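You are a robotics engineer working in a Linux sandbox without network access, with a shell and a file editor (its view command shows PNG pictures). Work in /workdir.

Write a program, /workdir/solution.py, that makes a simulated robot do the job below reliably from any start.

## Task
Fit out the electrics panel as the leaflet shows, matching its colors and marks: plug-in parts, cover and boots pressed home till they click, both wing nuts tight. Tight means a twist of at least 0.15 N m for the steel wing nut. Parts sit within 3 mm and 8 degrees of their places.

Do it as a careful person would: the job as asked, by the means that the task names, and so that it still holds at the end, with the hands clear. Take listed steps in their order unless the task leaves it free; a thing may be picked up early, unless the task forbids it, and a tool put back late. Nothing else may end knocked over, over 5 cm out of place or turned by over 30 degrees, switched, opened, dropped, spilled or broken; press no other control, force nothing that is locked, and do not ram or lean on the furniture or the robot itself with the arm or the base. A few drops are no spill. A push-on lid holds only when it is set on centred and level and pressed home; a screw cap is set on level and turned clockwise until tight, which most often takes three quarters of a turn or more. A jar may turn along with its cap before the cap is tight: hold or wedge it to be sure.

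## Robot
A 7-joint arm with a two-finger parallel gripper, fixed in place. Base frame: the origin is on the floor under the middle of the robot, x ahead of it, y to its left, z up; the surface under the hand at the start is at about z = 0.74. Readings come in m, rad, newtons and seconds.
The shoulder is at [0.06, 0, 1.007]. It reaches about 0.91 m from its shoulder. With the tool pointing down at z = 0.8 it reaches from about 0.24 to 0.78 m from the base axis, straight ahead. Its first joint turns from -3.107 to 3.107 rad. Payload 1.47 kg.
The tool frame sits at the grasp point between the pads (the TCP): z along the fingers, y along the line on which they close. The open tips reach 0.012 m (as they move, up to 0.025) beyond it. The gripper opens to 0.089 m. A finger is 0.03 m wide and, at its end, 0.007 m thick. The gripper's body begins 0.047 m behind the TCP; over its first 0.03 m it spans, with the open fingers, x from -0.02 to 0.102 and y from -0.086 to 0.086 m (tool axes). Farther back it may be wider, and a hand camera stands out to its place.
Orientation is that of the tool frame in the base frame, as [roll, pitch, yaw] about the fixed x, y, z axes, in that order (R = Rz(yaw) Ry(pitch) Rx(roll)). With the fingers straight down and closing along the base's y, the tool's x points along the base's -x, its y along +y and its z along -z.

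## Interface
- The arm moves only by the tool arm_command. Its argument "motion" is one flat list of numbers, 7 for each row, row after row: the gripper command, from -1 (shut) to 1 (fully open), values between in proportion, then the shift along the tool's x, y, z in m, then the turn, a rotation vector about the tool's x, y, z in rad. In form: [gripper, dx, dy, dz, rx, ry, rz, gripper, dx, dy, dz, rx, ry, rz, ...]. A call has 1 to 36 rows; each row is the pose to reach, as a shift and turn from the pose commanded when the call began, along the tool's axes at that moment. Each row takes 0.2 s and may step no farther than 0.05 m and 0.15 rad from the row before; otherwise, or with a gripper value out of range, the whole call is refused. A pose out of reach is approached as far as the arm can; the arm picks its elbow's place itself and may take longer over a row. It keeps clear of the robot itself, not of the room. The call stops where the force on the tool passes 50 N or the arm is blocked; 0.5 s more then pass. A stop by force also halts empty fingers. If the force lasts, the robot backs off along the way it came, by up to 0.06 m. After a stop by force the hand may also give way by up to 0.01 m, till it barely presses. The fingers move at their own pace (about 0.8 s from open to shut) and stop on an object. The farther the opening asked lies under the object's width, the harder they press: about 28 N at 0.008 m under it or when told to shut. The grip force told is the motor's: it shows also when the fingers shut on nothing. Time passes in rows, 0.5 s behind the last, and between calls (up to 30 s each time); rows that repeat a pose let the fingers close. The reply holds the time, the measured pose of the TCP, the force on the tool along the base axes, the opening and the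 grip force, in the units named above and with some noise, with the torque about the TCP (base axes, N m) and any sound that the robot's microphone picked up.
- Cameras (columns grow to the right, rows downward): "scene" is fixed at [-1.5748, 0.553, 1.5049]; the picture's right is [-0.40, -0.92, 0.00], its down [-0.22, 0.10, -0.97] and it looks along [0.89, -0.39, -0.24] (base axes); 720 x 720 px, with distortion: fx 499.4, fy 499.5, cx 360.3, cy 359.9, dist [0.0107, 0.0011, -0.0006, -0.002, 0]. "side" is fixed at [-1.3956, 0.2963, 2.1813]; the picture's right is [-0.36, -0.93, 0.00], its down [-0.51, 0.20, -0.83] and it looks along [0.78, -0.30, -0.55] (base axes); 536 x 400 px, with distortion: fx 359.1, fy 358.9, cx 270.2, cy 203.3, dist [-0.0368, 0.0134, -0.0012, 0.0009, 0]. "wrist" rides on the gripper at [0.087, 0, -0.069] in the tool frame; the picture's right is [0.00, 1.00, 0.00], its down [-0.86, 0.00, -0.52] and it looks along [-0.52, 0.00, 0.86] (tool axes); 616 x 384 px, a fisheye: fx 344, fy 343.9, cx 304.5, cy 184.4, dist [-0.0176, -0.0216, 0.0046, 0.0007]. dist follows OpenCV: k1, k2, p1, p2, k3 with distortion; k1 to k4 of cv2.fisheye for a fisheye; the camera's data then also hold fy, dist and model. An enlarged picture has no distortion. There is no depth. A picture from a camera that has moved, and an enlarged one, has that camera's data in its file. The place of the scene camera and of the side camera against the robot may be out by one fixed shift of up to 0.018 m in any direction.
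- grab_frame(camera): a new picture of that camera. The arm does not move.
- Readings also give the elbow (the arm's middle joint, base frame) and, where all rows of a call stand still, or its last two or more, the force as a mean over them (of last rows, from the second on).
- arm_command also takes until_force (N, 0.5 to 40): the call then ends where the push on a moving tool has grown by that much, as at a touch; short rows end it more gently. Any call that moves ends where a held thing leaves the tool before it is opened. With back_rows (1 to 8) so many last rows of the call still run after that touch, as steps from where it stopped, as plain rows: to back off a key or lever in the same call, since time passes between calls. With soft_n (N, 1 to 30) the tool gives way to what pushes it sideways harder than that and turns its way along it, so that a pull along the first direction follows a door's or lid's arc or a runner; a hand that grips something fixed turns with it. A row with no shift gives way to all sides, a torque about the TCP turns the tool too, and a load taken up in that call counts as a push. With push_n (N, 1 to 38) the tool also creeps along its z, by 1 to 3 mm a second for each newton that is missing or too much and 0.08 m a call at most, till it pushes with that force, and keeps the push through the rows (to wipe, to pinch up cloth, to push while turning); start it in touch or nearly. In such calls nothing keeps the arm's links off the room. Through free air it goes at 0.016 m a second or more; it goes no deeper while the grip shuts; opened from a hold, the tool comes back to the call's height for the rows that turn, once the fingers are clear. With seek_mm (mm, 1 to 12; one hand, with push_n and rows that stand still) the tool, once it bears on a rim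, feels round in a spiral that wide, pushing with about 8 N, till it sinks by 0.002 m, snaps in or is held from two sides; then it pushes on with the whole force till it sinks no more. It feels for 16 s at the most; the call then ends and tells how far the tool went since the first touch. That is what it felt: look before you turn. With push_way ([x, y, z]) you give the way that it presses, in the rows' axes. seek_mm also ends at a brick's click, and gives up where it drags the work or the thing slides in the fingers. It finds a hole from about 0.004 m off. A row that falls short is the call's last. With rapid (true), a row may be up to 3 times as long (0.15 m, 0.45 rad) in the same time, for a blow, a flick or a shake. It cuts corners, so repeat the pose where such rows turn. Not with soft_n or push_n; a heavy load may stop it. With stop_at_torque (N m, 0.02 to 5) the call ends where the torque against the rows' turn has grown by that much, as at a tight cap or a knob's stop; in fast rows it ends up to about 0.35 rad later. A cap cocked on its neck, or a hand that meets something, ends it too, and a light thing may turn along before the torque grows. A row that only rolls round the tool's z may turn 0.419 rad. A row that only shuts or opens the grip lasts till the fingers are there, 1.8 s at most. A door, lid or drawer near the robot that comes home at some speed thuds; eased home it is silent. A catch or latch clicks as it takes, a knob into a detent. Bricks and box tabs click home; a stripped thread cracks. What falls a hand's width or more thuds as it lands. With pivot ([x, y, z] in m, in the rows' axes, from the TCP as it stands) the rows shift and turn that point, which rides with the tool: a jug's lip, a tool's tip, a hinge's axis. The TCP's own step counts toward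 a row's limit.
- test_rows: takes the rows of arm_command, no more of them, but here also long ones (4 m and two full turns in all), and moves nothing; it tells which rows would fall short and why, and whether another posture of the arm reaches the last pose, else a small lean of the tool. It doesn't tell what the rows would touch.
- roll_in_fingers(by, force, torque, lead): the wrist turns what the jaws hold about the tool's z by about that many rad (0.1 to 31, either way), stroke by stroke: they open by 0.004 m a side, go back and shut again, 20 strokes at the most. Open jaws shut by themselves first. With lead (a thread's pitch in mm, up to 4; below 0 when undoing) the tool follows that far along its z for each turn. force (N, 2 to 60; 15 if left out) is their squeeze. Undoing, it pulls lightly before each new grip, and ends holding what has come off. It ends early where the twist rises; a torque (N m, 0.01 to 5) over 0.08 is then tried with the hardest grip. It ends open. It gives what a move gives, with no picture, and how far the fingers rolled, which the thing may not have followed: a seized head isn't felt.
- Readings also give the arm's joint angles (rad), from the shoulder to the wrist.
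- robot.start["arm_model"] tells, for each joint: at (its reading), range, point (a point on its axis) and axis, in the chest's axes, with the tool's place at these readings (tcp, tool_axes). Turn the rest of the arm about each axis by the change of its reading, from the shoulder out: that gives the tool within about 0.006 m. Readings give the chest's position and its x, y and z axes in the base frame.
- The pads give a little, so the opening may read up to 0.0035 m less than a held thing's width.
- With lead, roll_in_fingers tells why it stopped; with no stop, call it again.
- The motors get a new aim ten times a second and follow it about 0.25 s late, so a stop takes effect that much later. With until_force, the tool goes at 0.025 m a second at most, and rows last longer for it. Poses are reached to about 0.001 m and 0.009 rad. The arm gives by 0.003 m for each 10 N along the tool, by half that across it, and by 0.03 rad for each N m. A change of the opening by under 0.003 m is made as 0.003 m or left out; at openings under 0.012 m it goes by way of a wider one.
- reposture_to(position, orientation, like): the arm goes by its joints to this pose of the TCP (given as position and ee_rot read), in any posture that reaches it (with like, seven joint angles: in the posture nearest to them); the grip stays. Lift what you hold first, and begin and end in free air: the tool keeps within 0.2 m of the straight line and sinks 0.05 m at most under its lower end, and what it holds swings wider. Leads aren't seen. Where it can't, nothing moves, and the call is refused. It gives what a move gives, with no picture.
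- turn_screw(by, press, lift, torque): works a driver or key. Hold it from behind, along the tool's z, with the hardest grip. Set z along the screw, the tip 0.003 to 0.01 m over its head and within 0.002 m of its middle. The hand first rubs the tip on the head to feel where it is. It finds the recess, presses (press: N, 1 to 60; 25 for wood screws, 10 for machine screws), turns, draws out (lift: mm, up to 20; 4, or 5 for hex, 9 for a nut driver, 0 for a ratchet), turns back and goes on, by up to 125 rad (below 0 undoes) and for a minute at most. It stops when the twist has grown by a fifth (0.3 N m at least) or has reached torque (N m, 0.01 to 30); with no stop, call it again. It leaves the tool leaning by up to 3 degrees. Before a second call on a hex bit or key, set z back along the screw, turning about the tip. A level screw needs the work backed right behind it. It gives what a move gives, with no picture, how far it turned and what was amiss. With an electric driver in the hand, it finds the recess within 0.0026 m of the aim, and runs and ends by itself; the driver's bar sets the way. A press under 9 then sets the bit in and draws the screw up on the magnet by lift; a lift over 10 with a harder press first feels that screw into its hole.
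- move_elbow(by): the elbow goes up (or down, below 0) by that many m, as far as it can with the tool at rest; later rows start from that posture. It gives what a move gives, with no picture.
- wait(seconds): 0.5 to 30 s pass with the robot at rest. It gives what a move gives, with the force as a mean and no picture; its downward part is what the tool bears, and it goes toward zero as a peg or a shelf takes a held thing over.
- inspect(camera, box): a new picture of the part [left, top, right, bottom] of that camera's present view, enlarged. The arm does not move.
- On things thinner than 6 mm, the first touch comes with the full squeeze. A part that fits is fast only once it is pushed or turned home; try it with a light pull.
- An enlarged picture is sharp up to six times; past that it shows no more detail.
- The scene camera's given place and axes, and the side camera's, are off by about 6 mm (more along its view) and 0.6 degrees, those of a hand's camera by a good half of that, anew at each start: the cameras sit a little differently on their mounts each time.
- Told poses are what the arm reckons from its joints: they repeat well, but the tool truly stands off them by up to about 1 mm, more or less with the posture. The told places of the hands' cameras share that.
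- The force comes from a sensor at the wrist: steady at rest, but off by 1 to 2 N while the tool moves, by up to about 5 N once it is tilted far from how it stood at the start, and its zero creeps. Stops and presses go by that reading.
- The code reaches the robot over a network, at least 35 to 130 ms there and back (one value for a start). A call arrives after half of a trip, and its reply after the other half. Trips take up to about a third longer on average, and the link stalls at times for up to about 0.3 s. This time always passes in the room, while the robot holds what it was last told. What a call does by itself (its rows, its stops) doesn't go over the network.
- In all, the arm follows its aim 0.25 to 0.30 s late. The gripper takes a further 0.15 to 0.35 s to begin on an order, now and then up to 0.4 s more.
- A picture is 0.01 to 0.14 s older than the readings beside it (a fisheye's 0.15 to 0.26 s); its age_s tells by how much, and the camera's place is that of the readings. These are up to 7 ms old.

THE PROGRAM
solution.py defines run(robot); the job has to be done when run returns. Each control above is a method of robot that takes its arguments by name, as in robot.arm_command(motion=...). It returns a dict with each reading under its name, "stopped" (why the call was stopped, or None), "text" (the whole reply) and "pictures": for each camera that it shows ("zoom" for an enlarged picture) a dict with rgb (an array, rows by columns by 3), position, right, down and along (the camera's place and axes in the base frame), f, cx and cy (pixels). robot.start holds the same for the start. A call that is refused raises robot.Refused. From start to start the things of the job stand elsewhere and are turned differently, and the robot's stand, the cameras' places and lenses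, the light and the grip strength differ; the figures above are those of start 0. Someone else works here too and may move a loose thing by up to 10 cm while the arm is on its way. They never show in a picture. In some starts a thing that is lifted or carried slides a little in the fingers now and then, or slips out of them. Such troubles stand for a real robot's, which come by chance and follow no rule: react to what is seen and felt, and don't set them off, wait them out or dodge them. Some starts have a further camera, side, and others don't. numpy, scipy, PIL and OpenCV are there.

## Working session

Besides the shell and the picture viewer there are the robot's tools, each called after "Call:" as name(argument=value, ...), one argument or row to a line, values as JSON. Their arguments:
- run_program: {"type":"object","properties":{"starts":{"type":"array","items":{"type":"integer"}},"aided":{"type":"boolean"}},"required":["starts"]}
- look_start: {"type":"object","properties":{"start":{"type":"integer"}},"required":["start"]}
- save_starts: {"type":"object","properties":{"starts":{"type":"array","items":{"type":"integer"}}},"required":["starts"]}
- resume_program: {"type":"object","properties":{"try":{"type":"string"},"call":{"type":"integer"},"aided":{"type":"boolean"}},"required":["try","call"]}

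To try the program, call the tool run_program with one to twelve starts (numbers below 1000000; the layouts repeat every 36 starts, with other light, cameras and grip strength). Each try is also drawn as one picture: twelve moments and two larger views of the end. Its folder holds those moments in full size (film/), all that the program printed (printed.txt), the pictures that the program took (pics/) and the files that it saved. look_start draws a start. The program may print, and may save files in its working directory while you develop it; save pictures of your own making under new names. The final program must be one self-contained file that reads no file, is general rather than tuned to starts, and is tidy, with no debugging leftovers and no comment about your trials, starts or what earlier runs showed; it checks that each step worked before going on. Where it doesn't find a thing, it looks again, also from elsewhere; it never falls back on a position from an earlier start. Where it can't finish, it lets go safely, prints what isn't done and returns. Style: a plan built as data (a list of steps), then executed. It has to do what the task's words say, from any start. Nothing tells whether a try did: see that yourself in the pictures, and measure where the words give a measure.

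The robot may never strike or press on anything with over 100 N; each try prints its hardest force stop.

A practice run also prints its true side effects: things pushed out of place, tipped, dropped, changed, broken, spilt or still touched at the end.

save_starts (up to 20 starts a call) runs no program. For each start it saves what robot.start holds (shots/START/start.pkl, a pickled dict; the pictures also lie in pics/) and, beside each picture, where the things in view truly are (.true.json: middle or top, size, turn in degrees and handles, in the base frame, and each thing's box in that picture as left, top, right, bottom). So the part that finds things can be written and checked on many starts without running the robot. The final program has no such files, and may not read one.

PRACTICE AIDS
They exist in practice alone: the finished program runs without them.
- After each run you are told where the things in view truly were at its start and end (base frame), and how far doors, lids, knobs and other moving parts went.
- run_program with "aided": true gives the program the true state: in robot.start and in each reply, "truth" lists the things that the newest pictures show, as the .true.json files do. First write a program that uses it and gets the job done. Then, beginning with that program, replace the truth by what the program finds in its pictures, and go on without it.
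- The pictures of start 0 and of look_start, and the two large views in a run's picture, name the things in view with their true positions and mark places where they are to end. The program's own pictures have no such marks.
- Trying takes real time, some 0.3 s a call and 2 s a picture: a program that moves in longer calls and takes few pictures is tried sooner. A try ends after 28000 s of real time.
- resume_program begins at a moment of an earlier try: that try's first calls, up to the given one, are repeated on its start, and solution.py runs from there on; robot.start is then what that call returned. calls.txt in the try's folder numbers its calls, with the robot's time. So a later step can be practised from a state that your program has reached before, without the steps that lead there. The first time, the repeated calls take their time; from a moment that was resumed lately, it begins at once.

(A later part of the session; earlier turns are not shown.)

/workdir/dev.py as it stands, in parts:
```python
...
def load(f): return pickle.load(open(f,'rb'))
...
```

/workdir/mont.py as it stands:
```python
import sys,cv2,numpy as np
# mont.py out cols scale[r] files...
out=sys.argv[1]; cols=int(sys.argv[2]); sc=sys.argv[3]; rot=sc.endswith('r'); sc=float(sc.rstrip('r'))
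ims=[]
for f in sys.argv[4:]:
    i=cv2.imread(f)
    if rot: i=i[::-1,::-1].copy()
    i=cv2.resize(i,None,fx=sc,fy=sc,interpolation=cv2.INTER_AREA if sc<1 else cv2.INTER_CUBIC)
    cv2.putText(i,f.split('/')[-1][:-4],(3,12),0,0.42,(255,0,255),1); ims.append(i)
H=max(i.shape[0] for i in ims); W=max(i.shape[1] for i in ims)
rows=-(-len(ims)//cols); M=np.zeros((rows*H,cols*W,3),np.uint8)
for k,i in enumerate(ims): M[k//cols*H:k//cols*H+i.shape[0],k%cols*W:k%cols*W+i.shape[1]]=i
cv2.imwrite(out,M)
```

```bash
cd /workdir && cat src/10_geom.py src/20_models.py
```

```text
import functools
import itertools

import cv2
import numpy as np
from scipy import ndimage
from scipy.spatial.transform import Rotation

X, Y, Z = np.eye(3)
DEG = np.pi / 180


# ---------------------------------------------------------------- geometry

def unit(v):
    v = np.asarray(v, float)
    return v / np.maximum(np.linalg.norm(v, axis=-1, keepdims=True), 1e-12)


def shift(*offset):
    T = np.eye(4)
    T[:3, 3] = np.ravel(offset)
    return T


def spin(rotvec):
    T = np.eye(4)
    T[:3, :3] = cv2.Rodrigues(np.asarray(rotvec, float))[0]
    return T


def frame(x, z, origin=(0, 0, 0)):
    T = shift(origin)
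    T[:3, :3] = np.column_stack([x, np.cross(z, x), z])
    return T


def inverse(T):
    out = np.eye(4)
    out[:3, :3] = T[:3, :3].T
    out[:3, 3] = -T[:3, :3].T @ T[:3, 3]
    return out


def carry(T, points):
    return np.asarray(points, float) @ T[:3, :3].T + T[:3, 3]


def rotvec(R):
    return Rotation.from_matrix(R[:3, :3]).as_rotvec()


def apart(A, B):
    """Distance and angle between two poses."""
    return np.linalg.norm(A[:3, 3] - B[:3, 3]), np.linalg.norm(rotvec(A[:3, :3].T @ B[:3, :3]))


def heading(v):
    return np.arctan2(v[1], v[0])


def level(angle):
    return np.array([np.cos(angle), np.sin(angle), 0.0])


def rectangle(x, y, length, width):
    return np.array([(-1, -1), (1, -1), (1, 1), (-1, 1)]) * (length / 2, width / 2) + (x, y)


def separation(first, second):
    """Gaps between two sets of boxes (centres, axes, half sizes), below zero where they overlap."""
    (ca, Ra, ha), (cb, Rb, hb) = first, second
    R = np.einsum('aki,bkj->abij', Ra, Rb)
    size = np.abs(R)
    t = np.einsum('aki,abk->abi', Ra, cb[None] - ca[:, None])
    ha, hb = ha[:, None], hb[None]
    own = np.abs(t) - ha - (size * hb[:, :, None]).sum(3)
    other = np.abs((R * t[..., None]).sum(2)) - hb - (size * ha[..., None]).sum(2)
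    u, v = [1, 2, 0], [2, 0, 1]
    span = (np.abs(t[..., v, None] * R[:, :, u] - t[..., u, None] * R[:, :, v])
            - ha[..., u, None] * size[:, :, v] - ha[..., v, None] * size[:, :, u]
            - hb[:, :, None, u] * size[..., v] - hb[:, :, None, v] * size[..., u])
    sine = np.sqrt(np.maximum(1 - R ** 2, 0))
    crossed = np.where(sine > 0.02, span / np.maximum(sine, 0.02), -np.inf)
    return np.maximum(np.maximum(own.max(2), other.max(2)), crossed.max((2, 3)))


def joined(sets):
    return tuple(np.concatenate(column) for column in zip(*sets))


class Shape:
    """A rigid thing made of convex prisms: its edges, painted faces and bounding boxes."""

    def __init__(self, step):
        self.step = step
        self.edges, self.spots, self.solids, self.cases, self.corners = [], [], [], [], []

    def _line(self, at, a, b, side, face, radius=0.0, kind=0, inset=0.8):
        length = np.linalg.norm(b - a)
        if length < 1.2:
            return
        inset = min(inset + radius * (kind == 0), length / 2)
        count = max(1, round((length - 2 * inset) / self.step))
        along = (b - a) / length
        for s in inset + (np.arange(count) + 0.5) / count * (length - 2 * inset):
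            axes = [at[:3, :3] @ v for v in (along, side, face)]
            self.edges.append([*carry(at, a + along * s), *np.ravel(axes), radius, kind])

    def _paint(self, at, corners, normal, paint):
        if paint is None:
            return
        middle = corners.mean(0)
        for point in [middle] + [middle + 0.6 * (c - middle) for c in corners]:
            self.spots.append((carry(at, point), at[:3, :3] @ normal, paint))

    def prism(self, outline, low, high, paint=None, bevel=0.0, at=np.eye(4), radius=0.0, seen=True):
        outline = np.column_stack([outline, np.zeros(len(outline))])
        following = np.roll(outline, -1, 0)
        sides = unit(np.cross(following - outline, Z))
        for a, b, side, before in zip(outline, following, sides, np.roll(sides, 1, 0)):
            if not seen:
                break
            for z, face in ((high - bevel, Z), (low + bevel, -Z)):
                lift = z * Z - bevel * side
                self._line(at, a + lift, b + lift, side, face, bevel, inset=0.0 if radius else 0.8)
            if not radius:
                corner = a - bevel * (side + before) / (1 + side @ before)
                self._line(at, corner + low * Z, corner + high * Z, side, before, bevel)
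            wall = np.array([a + low * Z, b + low * Z, b + high * Z, a + high * Z])
            self._paint(at, wall, side, paint)
        if radius and seen:
            for kind in (1, -1):
                middle = outline.mean(0)
                self._line(at, middle + (low + bevel) * Z, middle + (high - bevel) * Z, Z, Z, radius, kind)
        self._paint(at, outline + high * Z, Z, paint)
        self._paint(at, outline + low * Z, -Z, paint)
        normals = np.vstack([sides, Z, -Z]) @ at[:3, :3].T
        offsets = np.r_[(sides * outline).sum(1), high, -low] + normals @ at[:3, 3]
        self.solids.append(np.column_stack([normals, offsets - 0.45 * bevel - 0.05]))
        points = np.vstack([outline + low * Z, outline + high * Z])
        self.corners.append(carry(at, points))
        least, most = points.min(0), points.max(0)
        self.cases.append((carry(at, (least + most) / 2), at[:3, :3], (most - least) / 2))
        return self

    def box(self, x, y, length, width, low, high, paint=None, **options):
        return self.prism(rectangle(x, y, length, width), low, high, paint, **options)

    def cylinder(self, x, y, radius, low, high, paint=None, **options):
        count = 24 if radius > 6 else 12
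        angles = np.arange(count) * 2 * np.pi / count
        outline = np.column_stack([np.cos(angles), np.sin(angles)]) * radius * (1 + 3 / count ** 2) + (x, y)
        return self.prism(outline, low, high, paint, radius=radius, **options)

    def mark(self, outline, z, paint=None, at=np.eye(4)):
        outline = np.column_stack([outline, np.full(len(outline), z)])
        for a, b in zip(outline, np.roll(outline, -1, 0)):
            self._line(at, a, b, Z, Z, inset=0.3)
        self._paint(at, outline + 0.1 * Z, Z, paint)
        return self

    def done(self):
        self.planes = np.vstack(self.solids)
        self.first_plane = np.cumsum([0] + [len(s) for s in self.solids[:-1]])
        self.edges = np.array(self.edges).reshape(-1, 14)
        self.hull = np.vstack(self.corners)
        self.middle = (self.hull.min(0) + self.hull.max(0)) / 2
        self.radius = np.linalg.norm(self.hull - self.middle, axis=1).max()
        self.cases = tuple(np.array(column) for column in zip(*self.cases))
        if self.spots:
            self.spots = tuple(np.array(column) for column in zip(*self.spots))
        return self

    def boxes(self, T):
        centres, axes, halves = self.cases
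        return carry(T, centres), T[:3, :3] @ axes, halves

    def hides(self, T, points, eye):
        """Which points this shape, at pose T, hides from the eye."""
        back = inverse(T)
        normals, offsets = self.planes[:, :3], self.planes[:, 3]
        start = carry(back, points) @ normals.T - offsets
        end = normals @ carry(back, eye) - offsets
        with np.errstate(divide='ignore', invalid='ignore'):
            crossing = start / (start - end)
        enter = np.where(start > 0, np.where(end < 0, crossing, 2.0), 0.0)
        leave = np.where((start <= 0) & (end > 0), crossing, 1.0)
        enter = np.maximum.reduceat(enter, self.first_plane, axis=1)
        return (enter < np.minimum.reduceat(leave, self.first_plane, axis=1)).any(1)

    def outline(self, T, eye, others=()):
        """Points and directions of the edges that the eye sees, and which of them are silhouette."""
        edges = self.edges
        point, along, side, face = (edges[:, i:i + 3] for i in (0, 3, 6, 9))
        radius, kind = edges[:, 12:13], edges[:, 13]
        sight = unit(carry(inverse(T), eye) - point)
        front, top = (side * sight).sum(1) > 0.06, (face * sight).sum(1) > 0.06
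        outward = unit(np.cross(along, sight))
        outward *= np.where(kind != 0, kind, np.sign((outward * (side + face)).sum(1)))[:, None]
        crease = front & top & (kind == 0)
        outward[crease] = unit(side + face)[crease]
        keep = front | top | (kind != 0)
        point = (point + radius * outward)[keep]
        probe = carry(T, point + 0.15 * outward[keep] + 0.3 * sight[keep])
        free = np.ones(len(probe), bool)
        for shape, pose in [(self, T), *others]:
            free &= ~shape.hides(pose, probe, eye)
        return carry(T, point[free]), along[keep][free] @ T[:3, :3].T, ~crease[keep][free]


# ---------------------------------------------------------------- the kit (mm)

DECK, ROD_TOP = 25.1, 118.0
ALONG_X, ALONG_Y = frame(X, -Y), frame(Y, X)
RELAY_BLADES = ((8, 0, ALONG_Y), (0, 8.4, ALONG_X), (0, -8.4, ALONG_X), (-8.4, 0, ALONG_X))
FLASHER_BLADES = ((-8, 0, ALONG_Y), (2, 8.4, ALONG_X), (2, -8.4, ALONG_X))
FUSE_BLADES = ((4.6, 0, ALONG_X), (-4.6, 0, ALONG_X))
WING = np.array([(5.5, 1.5), (10.1, 2.9), (15.9, 8.3), (16.8, 13.1), (14.4, 16.8), (10.4, 16.2), (5.7, 9)])


def panel_shape():
    s = Shape(2.0).box(-0.5, 3, 200, 308, 0, 6, bevel=0.8)
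    s.box(58, -59, 54, 84, 6, DECK).mark(rectangle(58, -59, 7.5, 41.5), DECK)
    for k, blades in enumerate([RELAY_BLADES] * 3 + [FLASHER_BLADES]):
        s.box(-6, 11 - 45 * k, 34, 34, 6, DECK).mark(rectangle(-21.4, 11 - 45 * k, 2.5, 22), DECK + 0.3)
        for x, y, way in blades:
            s.mark(rectangle(x - 6, y + 11 - 45 * k, *((7.5, 2.3) if way is ALONG_X else (2.3, 7.5))), DECK)
    s.box(-62, -59.5, 27.7, 117, 17, DECK).box(-62, -59.5, 36, 125, 6, 17, bevel=0.5)
    for k in range(6):
        s.mark(rectangle(-90.5, -12 - 19 * k, 16, 16), 6.1).mark(rectangle(-62, -12 - 19 * k, 15.5, 2.1), DECK)
    for side in (1, -1):
        s.box(side * 58.5, 95, 3, 66, 6, 21.5).cylinder(side * 70, 95, 3, 6, ROD_TOP, bevel=1.0)
        s.mark(rectangle(side * 44, 50, 16, 16), 6.1)
        for y in (63.5, 126.5):
            s.box(side * 43.5, y, 27, 3, 6, 21.5)
    return s.done()


def with_blades(s, blades, length, width):
    w, tip = width / 2, -length
    outline = np.array([(-w, 0), (-w, tip + 1.8), (1.4 - w, tip), (w - 1.4, tip), (w, tip + 1.8), (w, 0)])
    for x, y, way in blades:
        s.prism(outline, -0.42, 0.42, 'metal', at=shift(x, y, 0) @ way)
    return s.done()


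def relay_shape():
    s = Shape(1.5).box(0, 0, 27.9, 27.9, 0, 25, 'black', bevel=1.0).mark(rectangle(-10, 0, 4, 22.2), 25.2, 'white')
    return with_blades(s, RELAY_BLADES, 11, 6.4)


def flasher_shape():
    s = Shape(1.5).cylinder(0, 0, 15, 0, 30, 'orange', bevel=1.2).mark(rectangle(-8.7, 0, 4, 16), 30.2, 'black')
    return with_blades(s, FLASHER_BLADES, 11, 6.4)


def fuse_shape(colour):
    s = Shape(1.0).box(0, 0, 18.95, 5.06, 3, 12.3, colour, bevel=0.4).box(0, 0, 14.4, 4.2, 0, 3, colour)
    return with_blades(s, FUSE_BLADES, 6.6, 5.3)


def nut_shape():
    s = Shape(1.0).cylinder(0, 0, 6.5, 0, 9, 'metal', bevel=0.3)
    for angle in (0, np.pi):
        s.prism(WING, -1.45, 1.45, 'metal', at=spin(angle * Z) @ ALONG_X)
    return s.done()


def battery_shape():
    s = Shape(2.5).box(0, 0, 111.6, 57.6, 0, 85, 'black', bevel=2.0)
    for side, paint in ((1, 'red'), (-1, None)):
        s.cylinder(side * 38, -18.8, 3.9, 85, 93, bevel=0.6).mark(rectangle(side * 19, -19, 15.2, 15.2), 85.1, paint)
    return s.done()


def bar_shape():
    s = Shape(2.0).box(0, 0, 163.6, 17.8, 0, 6, 'metal')
    ring = 4.1 * np.array([level(a)[:2] for a in np.arange(12) * np.pi / 6])
    for side in (1, -1):
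        s.mark(ring + (side * 70, 0), 6).mark(ring + (side * 70, 0), 0, at=spin(np.pi * X))
    return s.done()


def rack_shape():
    s = Shape(2.5).box(0, 0, 30, 172, 0, 10, 'white')
    for k in range(6):
        s.mark(rectangle(0, 28 * (k - 2.5), 15.5, 2.4), 10)
    return s.done()


def cradle_shape():
    s = Shape(2.5).box(0, 0, 40, 76, 0, 3, 'wood', bevel=0.3)
    for side in (1, -1):
        s.box(0, side * 31, 40, 10, 3, 13, 'wood', bevel=0.3)
    return s.done()


def fingertip(gap):
    """How far the fingers reach beyond the tool centre point."""
    return np.sqrt(55 ** 2 - (gap / 2 - 10) ** 2) - 30.7


@functools.lru_cache(maxsize=64)
def hand_shape(gap):
    s, tip = Shape(1.0), fingertip(gap)
    pad = np.array([(-13, 0), (13, 0), (15, 2), (15, 35.5), (13, 37.5), (-13, 37.5), (-15, 35.5), (-15, 2)])
    for side in (1, -1):
        s.prism(pad + (0, tip - 37.5), -1, 1, at=shift(0, side * (gap / 2 + 1), 0) @ ALONG_X)
        s.box(0, side * (gap / 2 + 4.6), 30, 5.2, tip - 38, tip)
        s.box(0, side * (gap / 2 + 10.6), 16.8, 6.8, tip - 45, tip - 11.5)
        s.box(0, side * (gap / 2 + 10), 31, 16, -50, tip - 38, seen=False)
        s.box(0, side * (gap / 2 + 31), 14, 32, -75, tip - 47, seen=False)
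    for x, length, width, low, high in ((0, 42, 104, -80, -47), (0, 74, 100, -150, -80), (-40, 22, 36, -128, -80),
                                        (0, 86, 112, -180, -150), (0, 92, 92, -300, -180)):
        s.box(x, 0, length, width, low, high, seen=False)
    return s.done()


def camera_shape():
    at = shift(87, 0, -69) @ spin(-31.1 * DEG * Y)
    return Shape(9.0).box(0, 0, 24, 24, -12, 12, at=at).box(-38, 0, 60, 10, -12, 2, at=at @ spin(-6 * DEG * Y)).done()


PANEL, CAMERA = panel_shape(), camera_shape()
```

```bash
cd /workdir && cat src/30_vision.py src/40_arm.py dev.py build.py xa.py x1.py tr.py
```

```text
# ---------------------------------------------------------------- pictures

class View:
    """An undistorted picture with the pose of the camera that took it."""

    def __init__(self, picture, mount=np.eye(4), cover=()):
        self.rgb = np.asarray(picture['rgb'], np.float32)
        axes = np.column_stack([picture['right'], picture['down'], picture['along']])
        self.told = shift(np.asarray(picture['position']) * 1000)
        self.told[:3, :3] = Rotation.from_matrix(axes).as_matrix()
        self.focal, self.centre = picture['f'], np.array([picture['cx'], picture['cy']])
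        self.cover = list(cover)
        self.layers = {}
        self.remount(mount)

    def remount(self, mount):
        self.pose = self.told @ mount
        self.eye = self.pose[:3, 3]

    def project(self, points):
        local = (points - self.eye) @ self.pose[:3, :3]
        return local[..., :2] / np.maximum(local[..., 2:], 1.0) * self.focal + self.centre

    def rays(self, pixels):
        flat = (np.asarray(pixels, float) - self.centre) / self.focal
        return np.concatenate([flat, np.ones_like(flat[..., :1])], -1) @ self.pose[:3, :3].T

    def ground(self, pixels, height):
        rays = self.rays(pixels)
        return self.eye + rays * ((height - self.eye[2]) / np.minimum(rays[..., 2:], -1e-3))

    def scale(self, point):
        """Pixels to the millimetre at a point."""
        return self.focal / max((point - self.eye) @ self.pose[:3, 2], 1.0)

    def holds(self, pixels, border=2):
        size = np.array(self.rgb.shape[1::-1])
        return ((pixels > border) & (pixels < size - 1 - border)).all(-1)

    def slopes(self, blur):
        """Colour gradients; the root evens them out between dark and bright things."""
        blur = 2 ** (round(2 * np.log2(np.clip(blur, 1, 12))) / 2)
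        if blur not in self.layers:
            soft = cv2.GaussianBlur(16 * np.sqrt(self.rgb + 8), (0, 0), blur)
            self.layers[blur] = [cv2.Sobel(soft, cv2.CV_32F, *d) * (blur / 8) for d in ((1, 0), (0, 1))]
        return self.layers[blur]

    def contrast(self, pixels, normals, blur):
        """Strength of the edges that cross the normals at these pixels."""
        dx, dy = (sample(layer, pixels) for layer in self.slopes(blur))
        nx, ny = normals[..., :1], normals[..., 1:]
        across = np.linalg.norm(dx * nx + dy * ny, axis=-1)
        return np.maximum(across - 1.5 * np.linalg.norm(dy * nx - dx * ny, axis=-1), 0)

    def edges(self, shape, T, others=()):
        points, along, outer = shape.outline(T, self.eye, [*self.cover, *others])
        pixels = self.project(points)
        tangent = unit(self.project(points + 0.1 * along) - pixels)
        keep = self.holds(pixels, 4)
        return points[keep], pixels[keep], (tangent[:, ::-1] * (1, -1))[keep], outer[keep]


def sample(image, pixels):
    flat = np.asarray(pixels, np.float32).reshape(-1, 2)
    count = len(flat)
    flat = np.resize(flat, (count // 1024 + 1, 1024, 2))
    values = cv2.remap(image, flat, None, cv2.INTER_LINEAR, borderMode=cv2.BORDER_REPLICATE)
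    return values.reshape(-1, *image.shape[2:])[:count].reshape(pixels.shape[:-1] + image.shape[2:])


def match_edges(view, shape, T, reach, others=()):
    """Pairs the model's edges with the picture's: points, lever rows (mm to mm), offsets and weights."""
    points, pixels, normals, outer = view.edges(shape, T, others)
    if not len(points):
        return np.zeros((0, 3)), np.zeros((0, 3)), np.zeros(0), np.zeros(0)
    scale = view.scale(points.mean(0))
    width = max(reach * scale, 2.0)
    steps = np.linspace(-width, width, 21)
    line = pixels[:, None] + normals[:, None] * steps[:, None]
    strength = view.contrast(line, normals[:, None], width / 6)
    peak = (strength[:, 1:-1] >= strength[:, :-2]) & (strength[:, 1:-1] > strength[:, 2:])
    merit = peak * np.sqrt(strength[:, 1:-1]) * np.exp(-1.2 * (steps[1:-1] / width) ** 2)
    rows, best = np.arange(len(points)), merit.argmax(1) + 1
    before, at, after = (strength[rows, best + k] for k in (-1, 0, 1))
    offset = steps[best] + 0.5 * (after - before) / np.maximum(2 * at - before - after, 1e-6) * width / 10
    weight = (merit.max(1) > 0) * at ** 2 / (at ** 2 + 25) * np.where(outer, 1.0, 0.6)
    local = (points - view.eye) @ view.pose[:3, :3]
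    rows = np.column_stack([normals, -(normals * local[:, :2]).sum(1) / local[:, 2]])
    rows = rows * view.focal / local[:, 2:] / scale @ view.pose[:3, :3].T
    return points, rows, np.clip(offset, -width, width) / scale, weight


def robust_step(rows, offsets, weights, reach, prior, drift):
    """Least squares that drops outliers; the prior pulls the unknowns toward -drift."""
    step = np.zeros(rows.shape[1])
    for limit in (1.2, 0.8, 0.6, 0.5):
        trust = weights * np.maximum(1 - ((offsets - rows @ step) / (limit * reach)) ** 2, 0) ** 2
        trust /= (0.3 + 0.5 * reach) ** 2
        step = np.linalg.solve(rows.T @ (rows * trust[:, None]) + prior,
                               rows.T @ (trust * offsets) - prior @ drift)
    return step


def fit(shape, T, views, slack, reaches=(3, 2, 1, 0.6, 0.4), others=(), axes=np.eye(3)):
    """Moves a pose until its edges lie on those in the views.

    The slack tells how far it may shift (mm) along and turn (degrees) about the given axes.
    """
    prior = np.diag(1 / (np.array(slack) * [1, 1, 1, DEG, DEG, DEG]) ** 2)
    drift = np.zeros(6)
    for reach in reaches:
        middle = carry(T, shape.middle)
        points, rows, offsets, weights = joined([match_edges(v, shape, T, reach, others) for v in views])
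        rows = np.hstack([rows @ axes, np.cross(points - middle, rows) @ axes])
        step = robust_step(rows, offsets, weights, reach, prior, drift)
        drift += step
        T = shift(middle + axes @ step[:3]) @ spin(axes @ step[3:]) @ shift(-middle) @ T
    return T


def edge_score(shape, T, views, others=(), blur=0.25):
    """The share of a model's visible edges that the views show."""
    found = total = 0.0
    for view in views:
        points, pixels, normals, outer = view.edges(shape, T, others)
        if len(points):
            strength = view.contrast(pixels, normals, blur * view.scale(points.mean(0)))
            weight = np.where(outer, 1.0, 0.4)
            found += weight @ (strength ** 2 / (strength ** 2 + 12))
            total += weight.sum()
    return found / (total + 3)


def fit_mount(sightings, mount, T, reaches):
    """Finds how the camera sits on its mount together with the pose of the panel."""
    prior = np.diag(1 / np.array([50, 50, 50, 0.002, 0.002, 1, 8, 8, 8, 0.02, 0.02, 0.02]) ** 2)
    for reach in reaches:
        blocks = []
        for view, shape, held in sightings:
            view.remount(mount)
            points, rows, offsets, weights = match_edges(view, shape, T if held is None else held, reach)
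            axes = view.pose[:3, :3]
            panel = np.hstack([rows, np.cross(points - T[:3, 3], rows)]) * (held is None)
            camera = -np.hstack([rows @ axes, np.cross(points - view.eye, rows) @ axes])
            blocks.append((np.hstack([panel, camera]), offsets, weights))
        drift = np.r_[0, 0, 0, np.cross(Z, T[:3, 2])[:2], 0, mount[:3, 3], rotvec(mount)]
        step = robust_step(*joined(blocks), reach, prior, drift)
        T = shift(T[:3, 3] + step[:3]) @ spin(step[3:6]) @ shift(-T[:3, 3]) @ T
        mount = mount @ shift(step[6:9]) @ spin(step[9:])
    for view, _, _ in sightings:
        view.remount(mount)
    return mount, T


# ---------------------------------------------------------------- the arm

LENS = shift(87, 0, -69) @ spin(-0.5428 * Y) @ spin(90 * DEG * Z)


def hand_pose(point, face, lean=0.0):
    """The tool at a point with its camera on the side `face`, leaning that way by `lean`."""
    return frame(level(face), -Z, point) @ spin(lean * Y)


class Chain:
    """The arm's kinematics."""

    def __init__(self, start):
        model = start['arm_model']
        axes, origin = np.array(start['chest axes']).T, np.array(start['chest position']) * 1000
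        self.zero, self.limits = np.array(model['at']), np.array(model['range'])
        self.points = np.array(model['point']) * 1000 @ axes.T + origin
        self.axes = unit(model['axis']) @ axes.T
        self.tool = shift(axes @ np.array(model['tcp']) * 1000 + origin)
        self.tool[:3, :3] = Rotation.from_matrix(axes @ np.array(model['tool_axes']).T).as_matrix()

    def forward(self, q):
        T, points, axes = np.eye(4), [], []
        for point, axis, angle in zip(self.points, self.axes, q - self.zero):
            points.append(carry(T, point))
            axes.append(T[:3, :3] @ axis)
            joint = spin(axis * angle)
            joint[:3, 3] = point - joint[:3, :3] @ point
            T = T @ joint
        return T @ self.tool, np.array(points), np.array(axes)

    def solve(self, goal):
        """Joint angles with the elbow up and every joint well inside its range, or None."""
        wrist = carry(goal, (0, 0, -250))
        q = np.array([heading(wrist - self.points[0]), 0.2, 0, 1.4, 0, 1.2, 0])
        low, high = self.limits[:, 0] + 0.12, self.limits[:, 1] - 0.12
        low[6], high[6] = -np.inf, np.inf
        pull = np.diag([1e-3, 1e-3, 1.0, 1e-3, 0.05, 1e-3, 1e-4]) * 2e-4
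        for _ in range(40):
            T, points, axes = self.forward(q)
            error = np.r_[(goal[:3, 3] - T[:3, 3]) / 300, cv2.Rodrigues(goal[:3, :3] @ T[:3, :3].T)[0].ravel()]
            J = np.hstack([np.cross(axes, T[:3, 3] - points) / 300, axes]).T
            step = np.linalg.solve(J.T @ J + pull + 1e-3 * np.eye(7), J.T @ error - pull @ (q * [0, 0, 1, 0, 1, 0, 0]))
            q = np.clip(q + step / max(1.0, np.abs(step).max() / 0.5), low, high)
            if np.abs(step).max() < 0.01:
                break
        q[6] = (q[6] + np.pi) % (2 * np.pi) - np.pi
        return q if np.linalg.norm(error) < 0.012 and abs(q[6]) < self.limits[6, 1] - 0.2 else None


class Arm:
    """Moves the tool to poses and takes pictures."""

    def __init__(self, robot):
        self.robot, self.chain = robot, Chain(robot.start)
        self.mount = np.eye(4)
        self.lens = robot.start['pictures']['wrist']
        self.read(robot.start)
        self.opening = self.gap

    def read(self, reply):
        self.reply = reply
        self.pose = shift(np.array(reply['position']) * 1000)
        self.pose[:3, :3] = Rotation.from_euler('xyz', reply['ee_rot']).as_matrix()
        self.gap, self.force = reply['finger_gap'] * 1000, np.array(reply['ft_force'])
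        self.joints = np.array(reply['joint angles'])
        return reply

    def rows(self, poses):
        back, grip = inverse(self.pose), float(np.clip(self.opening / 44.4 - 1, -1, 1))
        return [float(v) for T in poses for v in (grip, *(back @ T)[:3, 3] / 1000, *rotvec(back @ T))]

    def send(self, poses, **options):
        for first in range(0, len(poses), 36):
            self.read(self.robot.arm_command(motion=self.rows(poses[first:first + 36]), **options))
            if self.reply['stopped']:
                break
        return self.reply

    def line(self, goal, step=20.0, turn=0.1, rest=1, start=None, **options):
        return self.send(between(self.pose if start is None else start, goal, step, turn) + [goal] * rest, **options)

    def grip(self, opening):
        self.opening = opening
        return self.send([self.pose] * 3)

    def camera(self):
        return self.pose @ LENS @ self.mount

    def pixel(self, points):
        """Where points lie in the wrist camera's fisheye picture."""
        local = carry(inverse(self.camera()), points)
        angle = np.arctan2(np.linalg.norm(local[..., :2], axis=-1), local[..., 2])
        bent = angle * np.polyval([*self.lens['dist'][::-1], 1], angle ** 2)
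        return unit(local[..., :2]) * bent[..., None] * self.lens['f'] + (self.lens['cx'], self.lens['cy'])

    def picture(self, points, margin=0.0):
        """An enlarged picture that holds these points."""
        points = np.atleast_2d(points)
        pixels = self.pixel(points)
        margin *= self.lens['f'] / np.linalg.norm(points.mean(0) - self.camera()[:3, 3])
        size = np.array(self.lens['rgb'].shape[1::-1])
        low = np.clip(pixels.min(0) - margin, 0, size - 20)
        high = np.clip(pixels.max(0) + margin, low + 20, size)
        return self.robot.inspect(camera='wrist', box=[float(v) for v in (*low, *high)])['pictures']['zoom']


def between(A, B, step, turn):
    """Poses from A to B, without A."""
    distance, angle = apart(A, B)
    count = max(1, int(np.ceil(max(distance / step, angle / turn))))
    way, twist = B[:3, 3] - A[:3, 3], rotvec(inverse(A) @ B)
    return [shift(way * k / count) @ A @ spin(twist * k / count) for k in range(1, count + 1)]
import glob,pickle,sys,time
for _f in sorted(glob.glob('/workdir/src/[0-9]*.py')): exec(compile(open(_f).read(),_f,'exec'))
np.set_printoptions(precision=2,suppress=True,linewidth=160)
def load(f): return pickle.load(open(f,'rb'))
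def overlay(v,items,others=(),gain=1):
    im=np.ascontiguousarray((255*(v.rgb/255)**(1/gain)).astype(np.uint8)[:,:,::-1])
    for shape,T in items:
        p,px,n,o=v.edges(shape,T,others)
        for q,k in zip(px,o): cv2.circle(im,tuple(np.round(q*8).astype(int)),9,(255,0,255) if k else (0,255,0),-1,cv2.LINE_AA,3)
    return im
def sheet(ims,cols,out='/workdir/m.png',sc=1,rot=False):
    ims=[cv2.resize(i[::-1,::-1] if rot else i,None,fx=sc,fy=sc,interpolation=cv2.INTER_AREA) for i in ims]
    H=max(i.shape[0] for i in ims); W=max(i.shape[1] for i in ims)
    M=np.zeros((-(-len(ims)//cols)*H,cols*W,3),np.uint8)
    for k,i in enumerate(ims): M[k//cols*H:k//cols*H+i.shape[0],k%cols*W:k%cols*W+i.shape[1]]=i
    cv2.imwrite(out,M)
def show(T): return 'p=%s r=%s'%(T[:3,3].round(2),(Rotation.from_matrix(T[:3,:3]).as_euler('xyz')/DEG).round(2))
def refine_dims(build,D,free,groups,reaches=(3,2,1,0.6,0.4,0.3,0.3),slack=(1,1,1,.5,.5,.5),others=()):
    """groups: list of [views,T]; returns dims"""
    D=dict(D); nd=len(free); ng=len(groups)
    drift=np.zeros(nd+6*ng)
    prior=np.diag(np.r_[[1/2.**2]*nd,np.tile(1/(np.array(slack)*[1,1,1,DEG,DEG,DEG])**2,ng)])
    for reach in reaches:
        S=build(**D); Sp=[build(**{**D,k:D[k]+1e-4}) for k in free]; B=[]
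        for g,(views,T) in enumerate(groups):
            mid=carry(T,S.middle)
            for v in views:
                p,r,o,w=match_edges(v,S,T,reach,others)
                if not len(p): continue
                J=np.zeros((len(p),nd+6*ng))
                for k,s in enumerate(Sp):
                    q=v.edges(s,T,others)[0]
                    if len(q)==len(p): J[:,k]=((q-p)*r).sum(1)/1e-4
                J[:,nd+6*g:nd+6*g+6]=np.hstack([r,np.cross(p-mid,r)]); B.append((J,o,w))
        J,o,w=joined(B); st=robust_step(J,o,w,reach,prior,drift); drift+=st
        for k,n in enumerate(free): D[n]+=st[k]
        for g in range(ng):
            s=st[nd+6*g:nd+6*g+6]; T=groups[g][1]; mid=carry(T,S.middle); groups[g][1]=shift(mid+s[:3])@spin(s[3:])@shift(-mid)@T
    print({k:round(float(D[k]),2) for k in free},'rms %.3f'%np.sqrt(np.average(np.minimum((o-J@st)**2,.09),weights=w)))
    return D
import glob,sys
s=''.join(open(f).read() for f in sorted(glob.glob('/workdir/src/[0-9]*.py')))
for f in sys.argv[1:]: s+='\n\n'+open(f).read()
open('/workdir/solution.py','w').write(s); compile(s,'solution.py','exec')
import pickle
np.set_printoptions(precision=2,suppress=True,linewidth=160)
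def keep(P,name,a):
    pickle.dump(dict(P,tool=a.pose,gap=a.gap,q=a.joints),open(name+'.pkl','wb')); cv2.imwrite(name+'.png',np.asarray(P['rgb'])[:,:,::-1])
def go(a,T,high=None):
    q=a.chain.solve(T)
    if q is None: print('no ik'); return False
    t0=a.reply['t']; dq=np.abs(q-a.joints).max()
    a.read(a.robot.reposture_to(position=list(T[:3,3]/1000),orientation=list(Rotation.from_matrix(T[:3,:3]).as_euler('xyz')),like=list(q)))
    if VERB: print('rep dq %.2f dt %.1f err'%(dq,a.reply['t']-t0),np.array(apart(T,a.pose))*[1,57],a.joints-q)
    a.line(T,rest=0)
    return q
VERB=True
def look(a,Xp,d,face,tilt,off=0.1):
    for df in (0,.3,-.3,.6,-.6):
        T=hand_pose((0,0,0),face+df,0.5428-off-tilt); dirn=-level(face+df)*np.sin(tilt)-Z*np.cos(tilt)
        T[:3,3]=np.array(Xp)-dirn*d-carry(T,LENS[:3,3])
        if a.chain.solve(T) is not None: return go(a,T)
    print('no view')
def run(robot):
    a=Arm(robot)
    S=robot.start['pictures']['scene']
    T=dict(
      nut=((309,287,746),22),boot=((396,163,747),15),bat=((563,208,790),80),rest=((506,335,755),105))
    for n,(Xp,w) in T.items():
        h=heading(Xp)
        for k,(f,t) in enumerate([(h,0.0),(h+2.4,0.75),(h-2.4,0.75),(h+(-1.2 if Xp[1]<0 else 1.2),0.85)]):
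            q=look(a,Xp,330 if w>50 else 280,f,t)
            
            keep(a.picture(np.array(Xp,float),w),f'{n}{k}',a)
    for g in (88,20):
      a.grip(g)
      for k,f in enumerate([0,1.57]):
        Xp=np.array([300,-420,1000.]); h=heading(Xp-S['position']*1000)
        go(a,hand_pose(Xp,h+f))
        loc=np.array([S['right'],S['down'],S['along']])@(Xp+[0,0,130]-S['position']*1000); u=loc[:2]/loc[2]*S['f']+[S['cx'],S['cy']]
        keep(robot.inspect(camera='scene',box=[*(u-45),*(u+45)])['pictures']['zoom'],f'S{g}_{k}',a)
import json,glob,sys
def truth(i):
    out=[]
    for f in glob.glob(f'/workdir/shots/{i}/pics/*.true.json'):
        for t in json.load(open(f))['things']:
            if not any(o['name']==t['name'] and o['centre']==t['centre'] for o in out): out.append(t)
    return out
if __name__=='__main__':
    for i in map(int,sys.argv[1:]):
        print('start',i)
        for t in truth(i): print('  ',{k:v for k,v in t.items() if k!='box'})
```

```bash
cd /workdir && ls start0/pics shots/1 shots/1/pics runs runs/009* runs/008* && python3 tr.py 1 && ls pics | head
```

```text
runs:
003_start1
004_start1
005_start1
006_start1
007_start1
008_start1
009_start1
010_start1

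runs/008_start1:
calls.txt
film
film.png
g0w.pkl
g0w.png
g0z.pkl
g0z.png
g1w.pkl
g1w.png
g1z.pkl
g1z.png
g2w.pkl
g2w.png
g2z.pkl
g2z.png
g3w.pkl
g3w.png
g3z.pkl
g3z.png
g4w.pkl
g4w.png
g4z.pkl
g4z.png
p00.pkl
p00.png
p01.pkl
p01.png
p02.pkl
p02.png
p03.pkl
p03.png
p04.pkl
p04.png
p05.pkl
p05.png
p0w.pkl
p0w.png
p10.pkl
p10.png
p11.pkl
p11.png
p12.pkl
p12.png
p13.pkl
p13.png
p14.pkl
p14.png
p15.pkl
p15.png
p1w.pkl
p1w.png
p20.pkl
p20.png
p21.pkl
p21.png
p22.pkl
p22.png
p23.pkl
p23.png
p24.pkl
p24.png
p25.pkl
p25.png
p2w.pkl
p2w.png
p30.pkl
p30.png
p31.pkl
p31.png
p32.pkl
p32.png
p33.pkl
p33.png
p34.pkl
p34.png
p35.pkl
p35.png
p3w.pkl
p3w.png
p40.pkl
p40.png
p41.pkl
p41.png
p42.pkl
p42.png
p43.pkl
p43.png
p44.pkl
p44.png
p45.pkl
p45.png
p4w.pkl
p4w.png
p50.pkl
p50.png
p51.pkl
p51.png
p52.pkl
p52.png
p53.pkl
p53.png
p54.pkl
p54.png
p55.pkl
p55.png
p5w.pkl
p5w.png
pics
printed.txt
solution.py

runs/009_start1:
G0.pkl
G0.png
G1.pkl
G1.png
G2.pkl
G2.png
G3.pkl
G3.png
G4.pkl
G4.png
G5.pkl
G5.png
G6.pkl
G6.png
P0.pkl
P0.png
P1.pkl
P1.png
P2.pkl
P2.png
P3.pkl
P3.png
P4.pkl
P4.png
P5.pkl
P5.png
calls.txt
cover0.pkl
cover0.png
cover1.pkl
cover1.png
cover2.pkl
cover2.png
cover3.pkl
cover3.png
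cradle0.pkl
cradle0.png
cradle1.pkl
cradle1.png
cradle2.pkl
cradle2.png
cradle3.pkl
cradle3.png
film
film.png
flasher0.pkl
flasher0.png
flasher1.pkl
flasher1.png
flasher2.pkl
flasher2.png
flasher3.pkl
flasher3.png
fuse0.pkl
fuse0.png
fuse1.pkl
fuse1.png
fuse2.pkl
fuse2.png
fuse3.pkl
fuse3.png
ign0.pkl
ign0.png
ign1.pkl
ign1.png
ign2.pkl
ign2.png
ign3.pkl
ign3.png
pics
printed.txt
rack0.pkl
rack0.png
rack1.pkl
rack1.png
rack2.pkl
rack2.png
rack3.pkl
rack3.png
relay0.pkl
relay0.png
relay1.pkl
relay1.png
relay2.pkl
relay2.png
relay3.pkl
relay3.png
rod0.pkl
rod0.png
rod1.pkl
rod1.png
rod3.pkl
rod3.png
solution.py

shots/1:
pics
start.pkl

shots/1/pics:
000_scene.json
000_scene.png
000_scene.true.json
000_side.json
000_side.png
000_side.true.json
000_wrist.json
000_wrist.png
000_wrist.true.json

start0/pics:
000_scene.json
000_scene.png
000_side.json
000_side.png
000_wrist.json
000_wrist.png
start 1
   {'name': 'battery pad', 'centre': [0.507, 0.358, 0.758], 'size': [0.057, 0.111, 0.006], 'yaw': -92.0, 'tilt': 0, 'foot_top_z': [0.755, 0.761]}
   {'name': 'small battery', 'centre': [0.563, 0.208, 0.786], 'size': [0.058, 0.112, 0.093], 'yaw': -113.0, 'tilt': 0, 'foot_top_z': [0.74, 0.833]}
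   {'name': 'hold-down bar', 'centre': [0.504, 0.292, 0.758], 'size': [0.018, 0.164, 0.006], 'yaw': -92.0, 'tilt': 0, 'foot_top_z': [0.755, 0.761]}
   {'name': 'steel wing nut', 'centre': [0.309, 0.287, 0.746], 'size': [0.034, 0.013, 0.017], 'yaw': 128.0, 'tilt': 90, 'foot_top_z': [0.74, 0.753]}
   {'name': 'red terminal boot', 'centre': [0.396, 0.163, 0.747], 'size': [0.016, 0.016, 0.015], 'yaw': 134.0, 'tilt': 0, 'foot_top_z': [0.74, 0.755]}
   {'name': 'steel wing nut', 'centre': [0.299, 0.011, 0.746], 'size': [0.034, 0.013, 0.017], 'yaw': 117.0, 'tilt': 90, 'foot_top_z': [0.74, 0.753]}
   {'name': 'black terminal boot', 'centre': [0.33, 0.398, 0.747], 'size': [0.016, 0.016, 0.015], 'yaw': -21.0, 'tilt': 0, 'foot_top_z': [0.74, 0.755]}
   {'name': 'beige fuse', 'centre': [0.634, -0.175, 0.743], 'size': [0.005, 0.019, 0.019], 'yaw': 16.0, 'tilt': 90, 'foot_top_z': [0.74, 0.745]}
   {'name': 'red fuse', 'centre': [0.481, -0.365, 0.743], 'size': [0.005, 0.019, 0.019], 'yaw': 152.0, 'tilt': 90, 'foot_top_z': [0.74, 0.745]}
   {'name': 'blue fuse', 'centre': [0.423, -0.449, 0.743], 'size': [0.005, 0.019, 0.019], 'yaw': -61.0, 'tilt': 90, 'foot_top_z': [0.74, 0.745]}
   {'name': 'yellow fuse', 'centre': [0.29, -0.052, 0.743], 'size': [0.005, 0.019, 0.019], 'yaw': 4.0, 'tilt': 90, 'foot_top_z': [0.74, 0.745]}
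   {'name': 'white fuse', 'centre': [0.374, -0.133, 0.749], 'size': [0.005, 0.019, 0.019], 'yaw': -142.0, 'tilt': 90, 'foot_top_z': [0.746, 0.751]}
   {'name': 'green fuse', 'centre': [0.504, -0.165, 0.749], 'size': [0.005, 0.019, 0.019], 'yaw': -115.0, 'tilt': 90, 'foot_top_z': [0.746, 0.751]}
   {'name': 'relay', 'centre': [0.398, -0.276, 0.754], 'size': [0.028, 0.028, 0.036], 'yaw': 54.0, 'tilt': 90, 'foot_top_z': [0.74, 0.768]}
   {'name': 'relay', 'centre': [0.573, -0.24, 0.754], 'size': [0.028, 0.028, 0.036], 'yaw': -140.0, 'tilt': 90, 'foot_top_z': [0.74, 0.768]}
   {'name': 'relay', 'centre': [0.371, -0.514, 0.754], 'size': [0.028, 0.028, 0.036], 'yaw': 125.0, 'tilt': 90, 'foot_top_z': [0.74, 0.768]}
```

Call:
look_start(
  start=1,
)

```text
t: 0.0
position: [0.4457, -0.1241, 1.0371]
ee_rot: [-3.142, 0.0, 3.141]
ft_force: [0.0, 0.0, 0.0]
torque: [0.0, 0.0, 0.0]
finger_gap: 0.0888
finger_force: 0.1
joint angles: [-0.766, -0.274, 0.401, 2.098, 0.11, 1.297, 2.733]
elbow: [0.0511, 0.037, 1.3021]
chest position: [0.0001, -0.0, 1.007]
chest axes: [[1.0, 0.0004, 0.0], [-0.0004, 1.0, 0.0], [0.0, 0.0, 1.0]]
pictures: runs/011_start1/pics/000_scene.png, runs/011_start1/pics/000_wrist.png, runs/011_start1/pics/000_side.png
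```

View /workdir/runs/011_start1/pics/000_wrist.png

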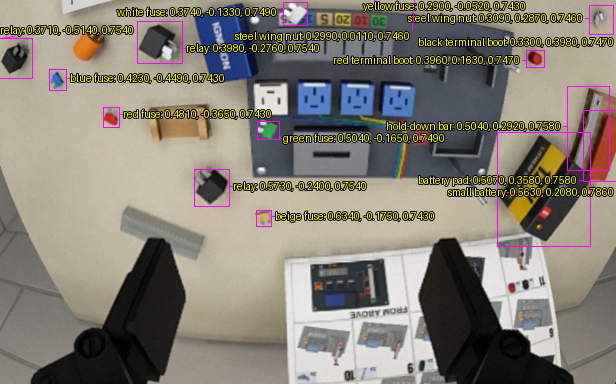

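View /workdir/runs/010_start1/film.png

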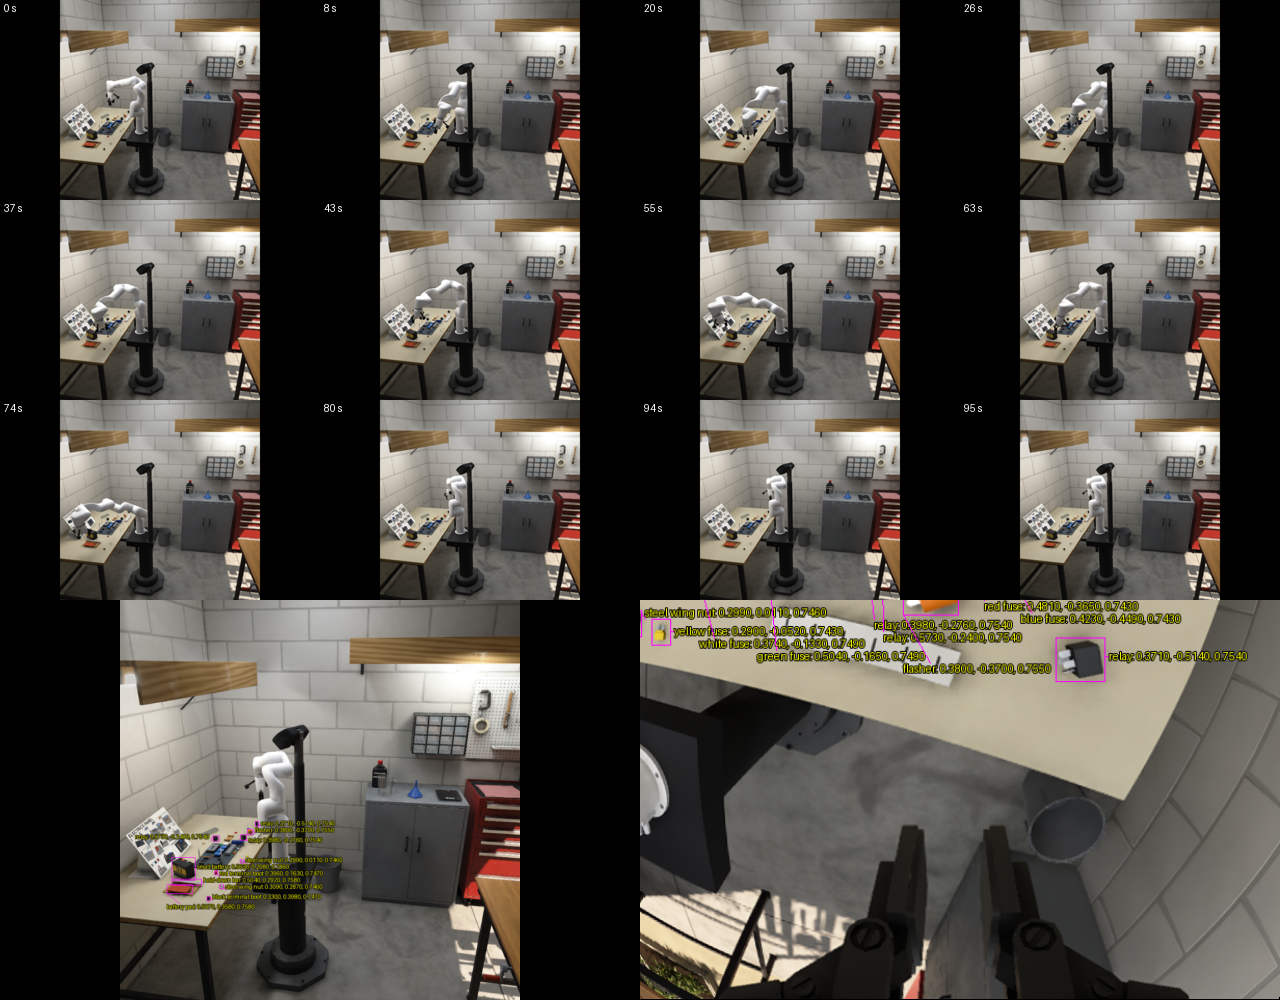

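```bash
cd /workdir && python3 -c "
import pickle,numpy as np
s=pickle.load(open('shots/1/start.pkl','rb')); print(np.array(s['arm_model']['range']).T); print([k for k in s]); print(s['text'][:300] if 'text' in s else '')
" && cat t4.py | head -60 && python3 mont.py m.png 4 0.6r runs/010_start1/rest?.png runs/009_start1/cover?.png runs/009_start1/ign?.png runs/009_start1/rack?.png
```

```text
[[-3.05433 -2.02458 -3.05433 -0.05236 -3.05433 -1.65806 -3.05433]
 [ 3.05433  2.05949  3.05433  3.15905  3.05433  3.10669  3.05433]]
['stopped', 'text', 't', 'position', 'ee_rot', 'ft_force', 'torque', 'finger_gap', 'finger_force', 'joint angles', 'elbow', 'chest position', 'chest axes', 'pictures', 'arm_model']
t: 0.0
position: [0.4457, -0.1241, 1.0371]
ee_rot: [-3.142, 0.0, 3.141]
ft_force: [0.0, 0.0, 0.0]
torque: [0.0, 0.0, 0.0]
finger_gap: 0.0888
finger_force: 0.1
joint angles: [-0.766, -0.274, 0.401, 2.098, 0.11, 1.297, 2.733]
elbow: [0.0511, 0.037, 1.3021]
chest position: [0.0001, -0.0, 1.007]
chest a
exec(open('/workdir/dev.py').read())
mount,TP=load('cal1.pkl')
def blade(s,x,y,at,L,w,t,c=1.5,d=2):
    s.prism(np.array([(-w/2,0),(-w/2,-L+d),(-w/2+c,-L),(w/2-c,-L),(w/2,-L+d),(w/2,0)]),-t/2,t/2,'metal',at=shift(x,y,0)@at)
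def relay(w=28,h=25,L=11,bw=6.3,bt=.8,c=1.5,d=2,sx=-10,sl=4,sw=22,bev=1,a=8.4,b=8):
    s=Shape(1.5).box(0,0,w,w,0,h,bevel=bev).mark(rectangle(sx,0,sl,sw),h+.2)
    for x,y,at in ((b,0,ALONG_Y),(0,a,ALONG_X),(0,-a,ALONG_X),(-a,0,ALONG_X)): blade(s,x,y,at,L,bw,bt,c,d)
    return s.done()
def flasher(r=15,h=30,L=11,bw=6.3,bt=.8,c=1.5,d=2,sx=-9,sl=4,sw=16,bev=1.5,a=8.4,b=8,e=2):
    s=Shape(1.5).cylinder(0,0,r,0,h,bevel=bev).mark(rectangle(sx,0,sl,sw),h+.2)
    for x,y,at in ((-b,0,ALONG_Y),(e,a,ALONG_X),(e,-a,ALONG_X)): blade(s,x,y,at,L,bw,bt,c,d)
    return s.done()
def fuse(w=19.1,t=5.1,h=12.3,z=3,w2=14.4,t2=4,L=6.5,bw=5.2,bt=.65,c=1.2,d=1.5,a=4.65,bev=.4):
    s=Shape(1.0).box(0,0,w,t,z,h,bevel=bev).box(0,0,w2,t2,0,z)
    for x in (a,-a): blade(s,x,0,ALONG_X,L,bw,bt,c,d)
    return s.done()
def nut(r=6.5,h=9,hr=3,t=3,x0=5.5,z0=1.4,x1=10,z1=2.6,x2=15.9,z2=8,x3=16.8,z3=13,x4=14.4,z4=16.9,x5=10,z5=16.4,x6=5.5,z6=9):
    s=Shape(1.0).cylinder(0,0,r,0,h,bevel=.3)
    for a in (0,np.pi): s.prism(np.array([(x0,z0),(x1,z1),(x2,z2),(x3,z3),(x4,z4),(x5,z5),(x6,z6)]),-t/2,t/2,at=spin(a*Z)@ALONG_X)
    return s.done()
def ign(l=50,w=78,h=20,bev=1.5): return Shape(2.5).box(0,0,l,w,0,h,bevel=bev).done()
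def cover(l=34,w=123,h=23.5,bev=.5): return Shape(2.5).box(0,0,l,w,0,h,bevel=bev).done()
def boot(r=8,h=15,bev=2): return Shape(1.0).cylinder(0,0,r,0,h,bevel=bev).done()
def bat(l=112,w=58,h=85,bev=2,tx=39,ty=-18,tr=3.5,th=93,mx=20,my=-18,ms=16):
    s=Shape(2.5).box(0,0,l,w,0,h,bevel=bev)
    for k in (1,-1): s.cylinder(k*tx,ty,tr,h,th,bevel=.5).mark(rectangle(k*mx,my,ms,ms),h+.1)
    return s.done()
def rack(l=30,w=172,h=10,p=28,sl=15.5,sw=2.2):
    s=Shape(2.5).box(0,0,l,w,0,h)
    for k in range(6): s.mark(rectangle(0,(k-2.5)*p,sl,sw),h)
    return s.done()
def cradle(l=40,w=76,h=3,rl=40,rw=10,ry=32,rh=13):
    s=Shape(2.5).box(0,0,l,w,0,h,bevel=.3)
    for k in (1,-1): s.box(0,k*ry,rl,rw,h,rh,bevel=.3)
    return s.done()
def pad(l=111,w=57,h=6,bev=1): return Shape(2.5).box(0,0,l,w,0,h,bevel=bev).done()
def bar(l=164,w=18,h=6,hx=70,hr=3.6):
    s=Shape(2.0).box(0,0,l,w,0,h); a=np.arange(12)*np.pi/6
    for k in (1,-1): s.mark(np.c_[k*hx+hr*np.cos(a),hr*np.sin(a)],h)
    return s.done()
import inspect
LY=[spin(90*DEG*X),spin(-90*DEG*X),spin(90*DEG*Y),spin(-90*DEG*Y)]; UP=[np.eye(4)]
J=dict(relay=(relay,9,(398,-276,740),LY),flasher=(flasher,9,(380,-370,740),LY),fuse=(fuse,9,(481,-365,740),LY[:1]),nut=(nut,10,(309,287,740),LY[:1]),ign=(ign,9,(404,-199,745),[spin(17*DEG*Y)]),
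 cover=(cover,9,(615,-310,740),UP),boot=(boot,10,(396,163,740),UP),bat=(bat,10,(563,208,740),UP),rack=(rack,9,(312,-315,740),UP),cradle=(cradle,9,(497,-275,740),UP),pad=(pad,10,(507,358,755),UP),bar=(bar,10,(504,292,755),UP))
ims=[]
for n in sys.argv[1:]:
    b,run,p,rests=J[n]; S=b(); D={k:v.default for k,v in inspect.signature(b).parameters.items()}
    V=[View(load(f'runs/{run:03d}_start1/{"rest" if n in("pad","bar") else n}{k}.pkl'),mount) for k in range(4)]
    C=[]
    for R in rests:
        for a in range(0,360,10):
            T=spin(a*DEG*Z)@R; h=carry(T,S.hull); m=carry(T,S.middle); T=shift(p[0]-m[0],p[1]-m[1],p[2]-h[:,2].min()-(5 if n=='ign' else 0))@T
            T=fit(S,T,V[:2],(20,20,.1,.1,.1,20),(12,8,4,2) if S.radius>40 else (4,2)); C.append((edge_score(S,T,V[:2]),T))
    sc,T=max(C,key=lambda c:c[0])
    T=fit(S,T,V,(5,5,3,5,5,5),(4,3,2,1))
    G=[[[v],T] for v in V]
    print(n,round(sc,2),show(T)); D=refine_dims(b,D,[k for k in D if k not in('bev','hr') or n=='bar'],G,(3,2,1.5,1,.6,.4,.3,.3) if S.radius>40 else (2,1.5,1,.6,.4,.3,.3),slack=(.15,.15,.15,.1,.1,.1) if 0 else (.3,.3,.3,1,1,1))
    print('   ',[show(g[1]) for g in G[:2]])
    ims+=[overlay(v,[(b(**D),g[1])]) for v,g in zip(V[1:2],G[1:])]
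sheet(ims,4,sc=0.6)
```

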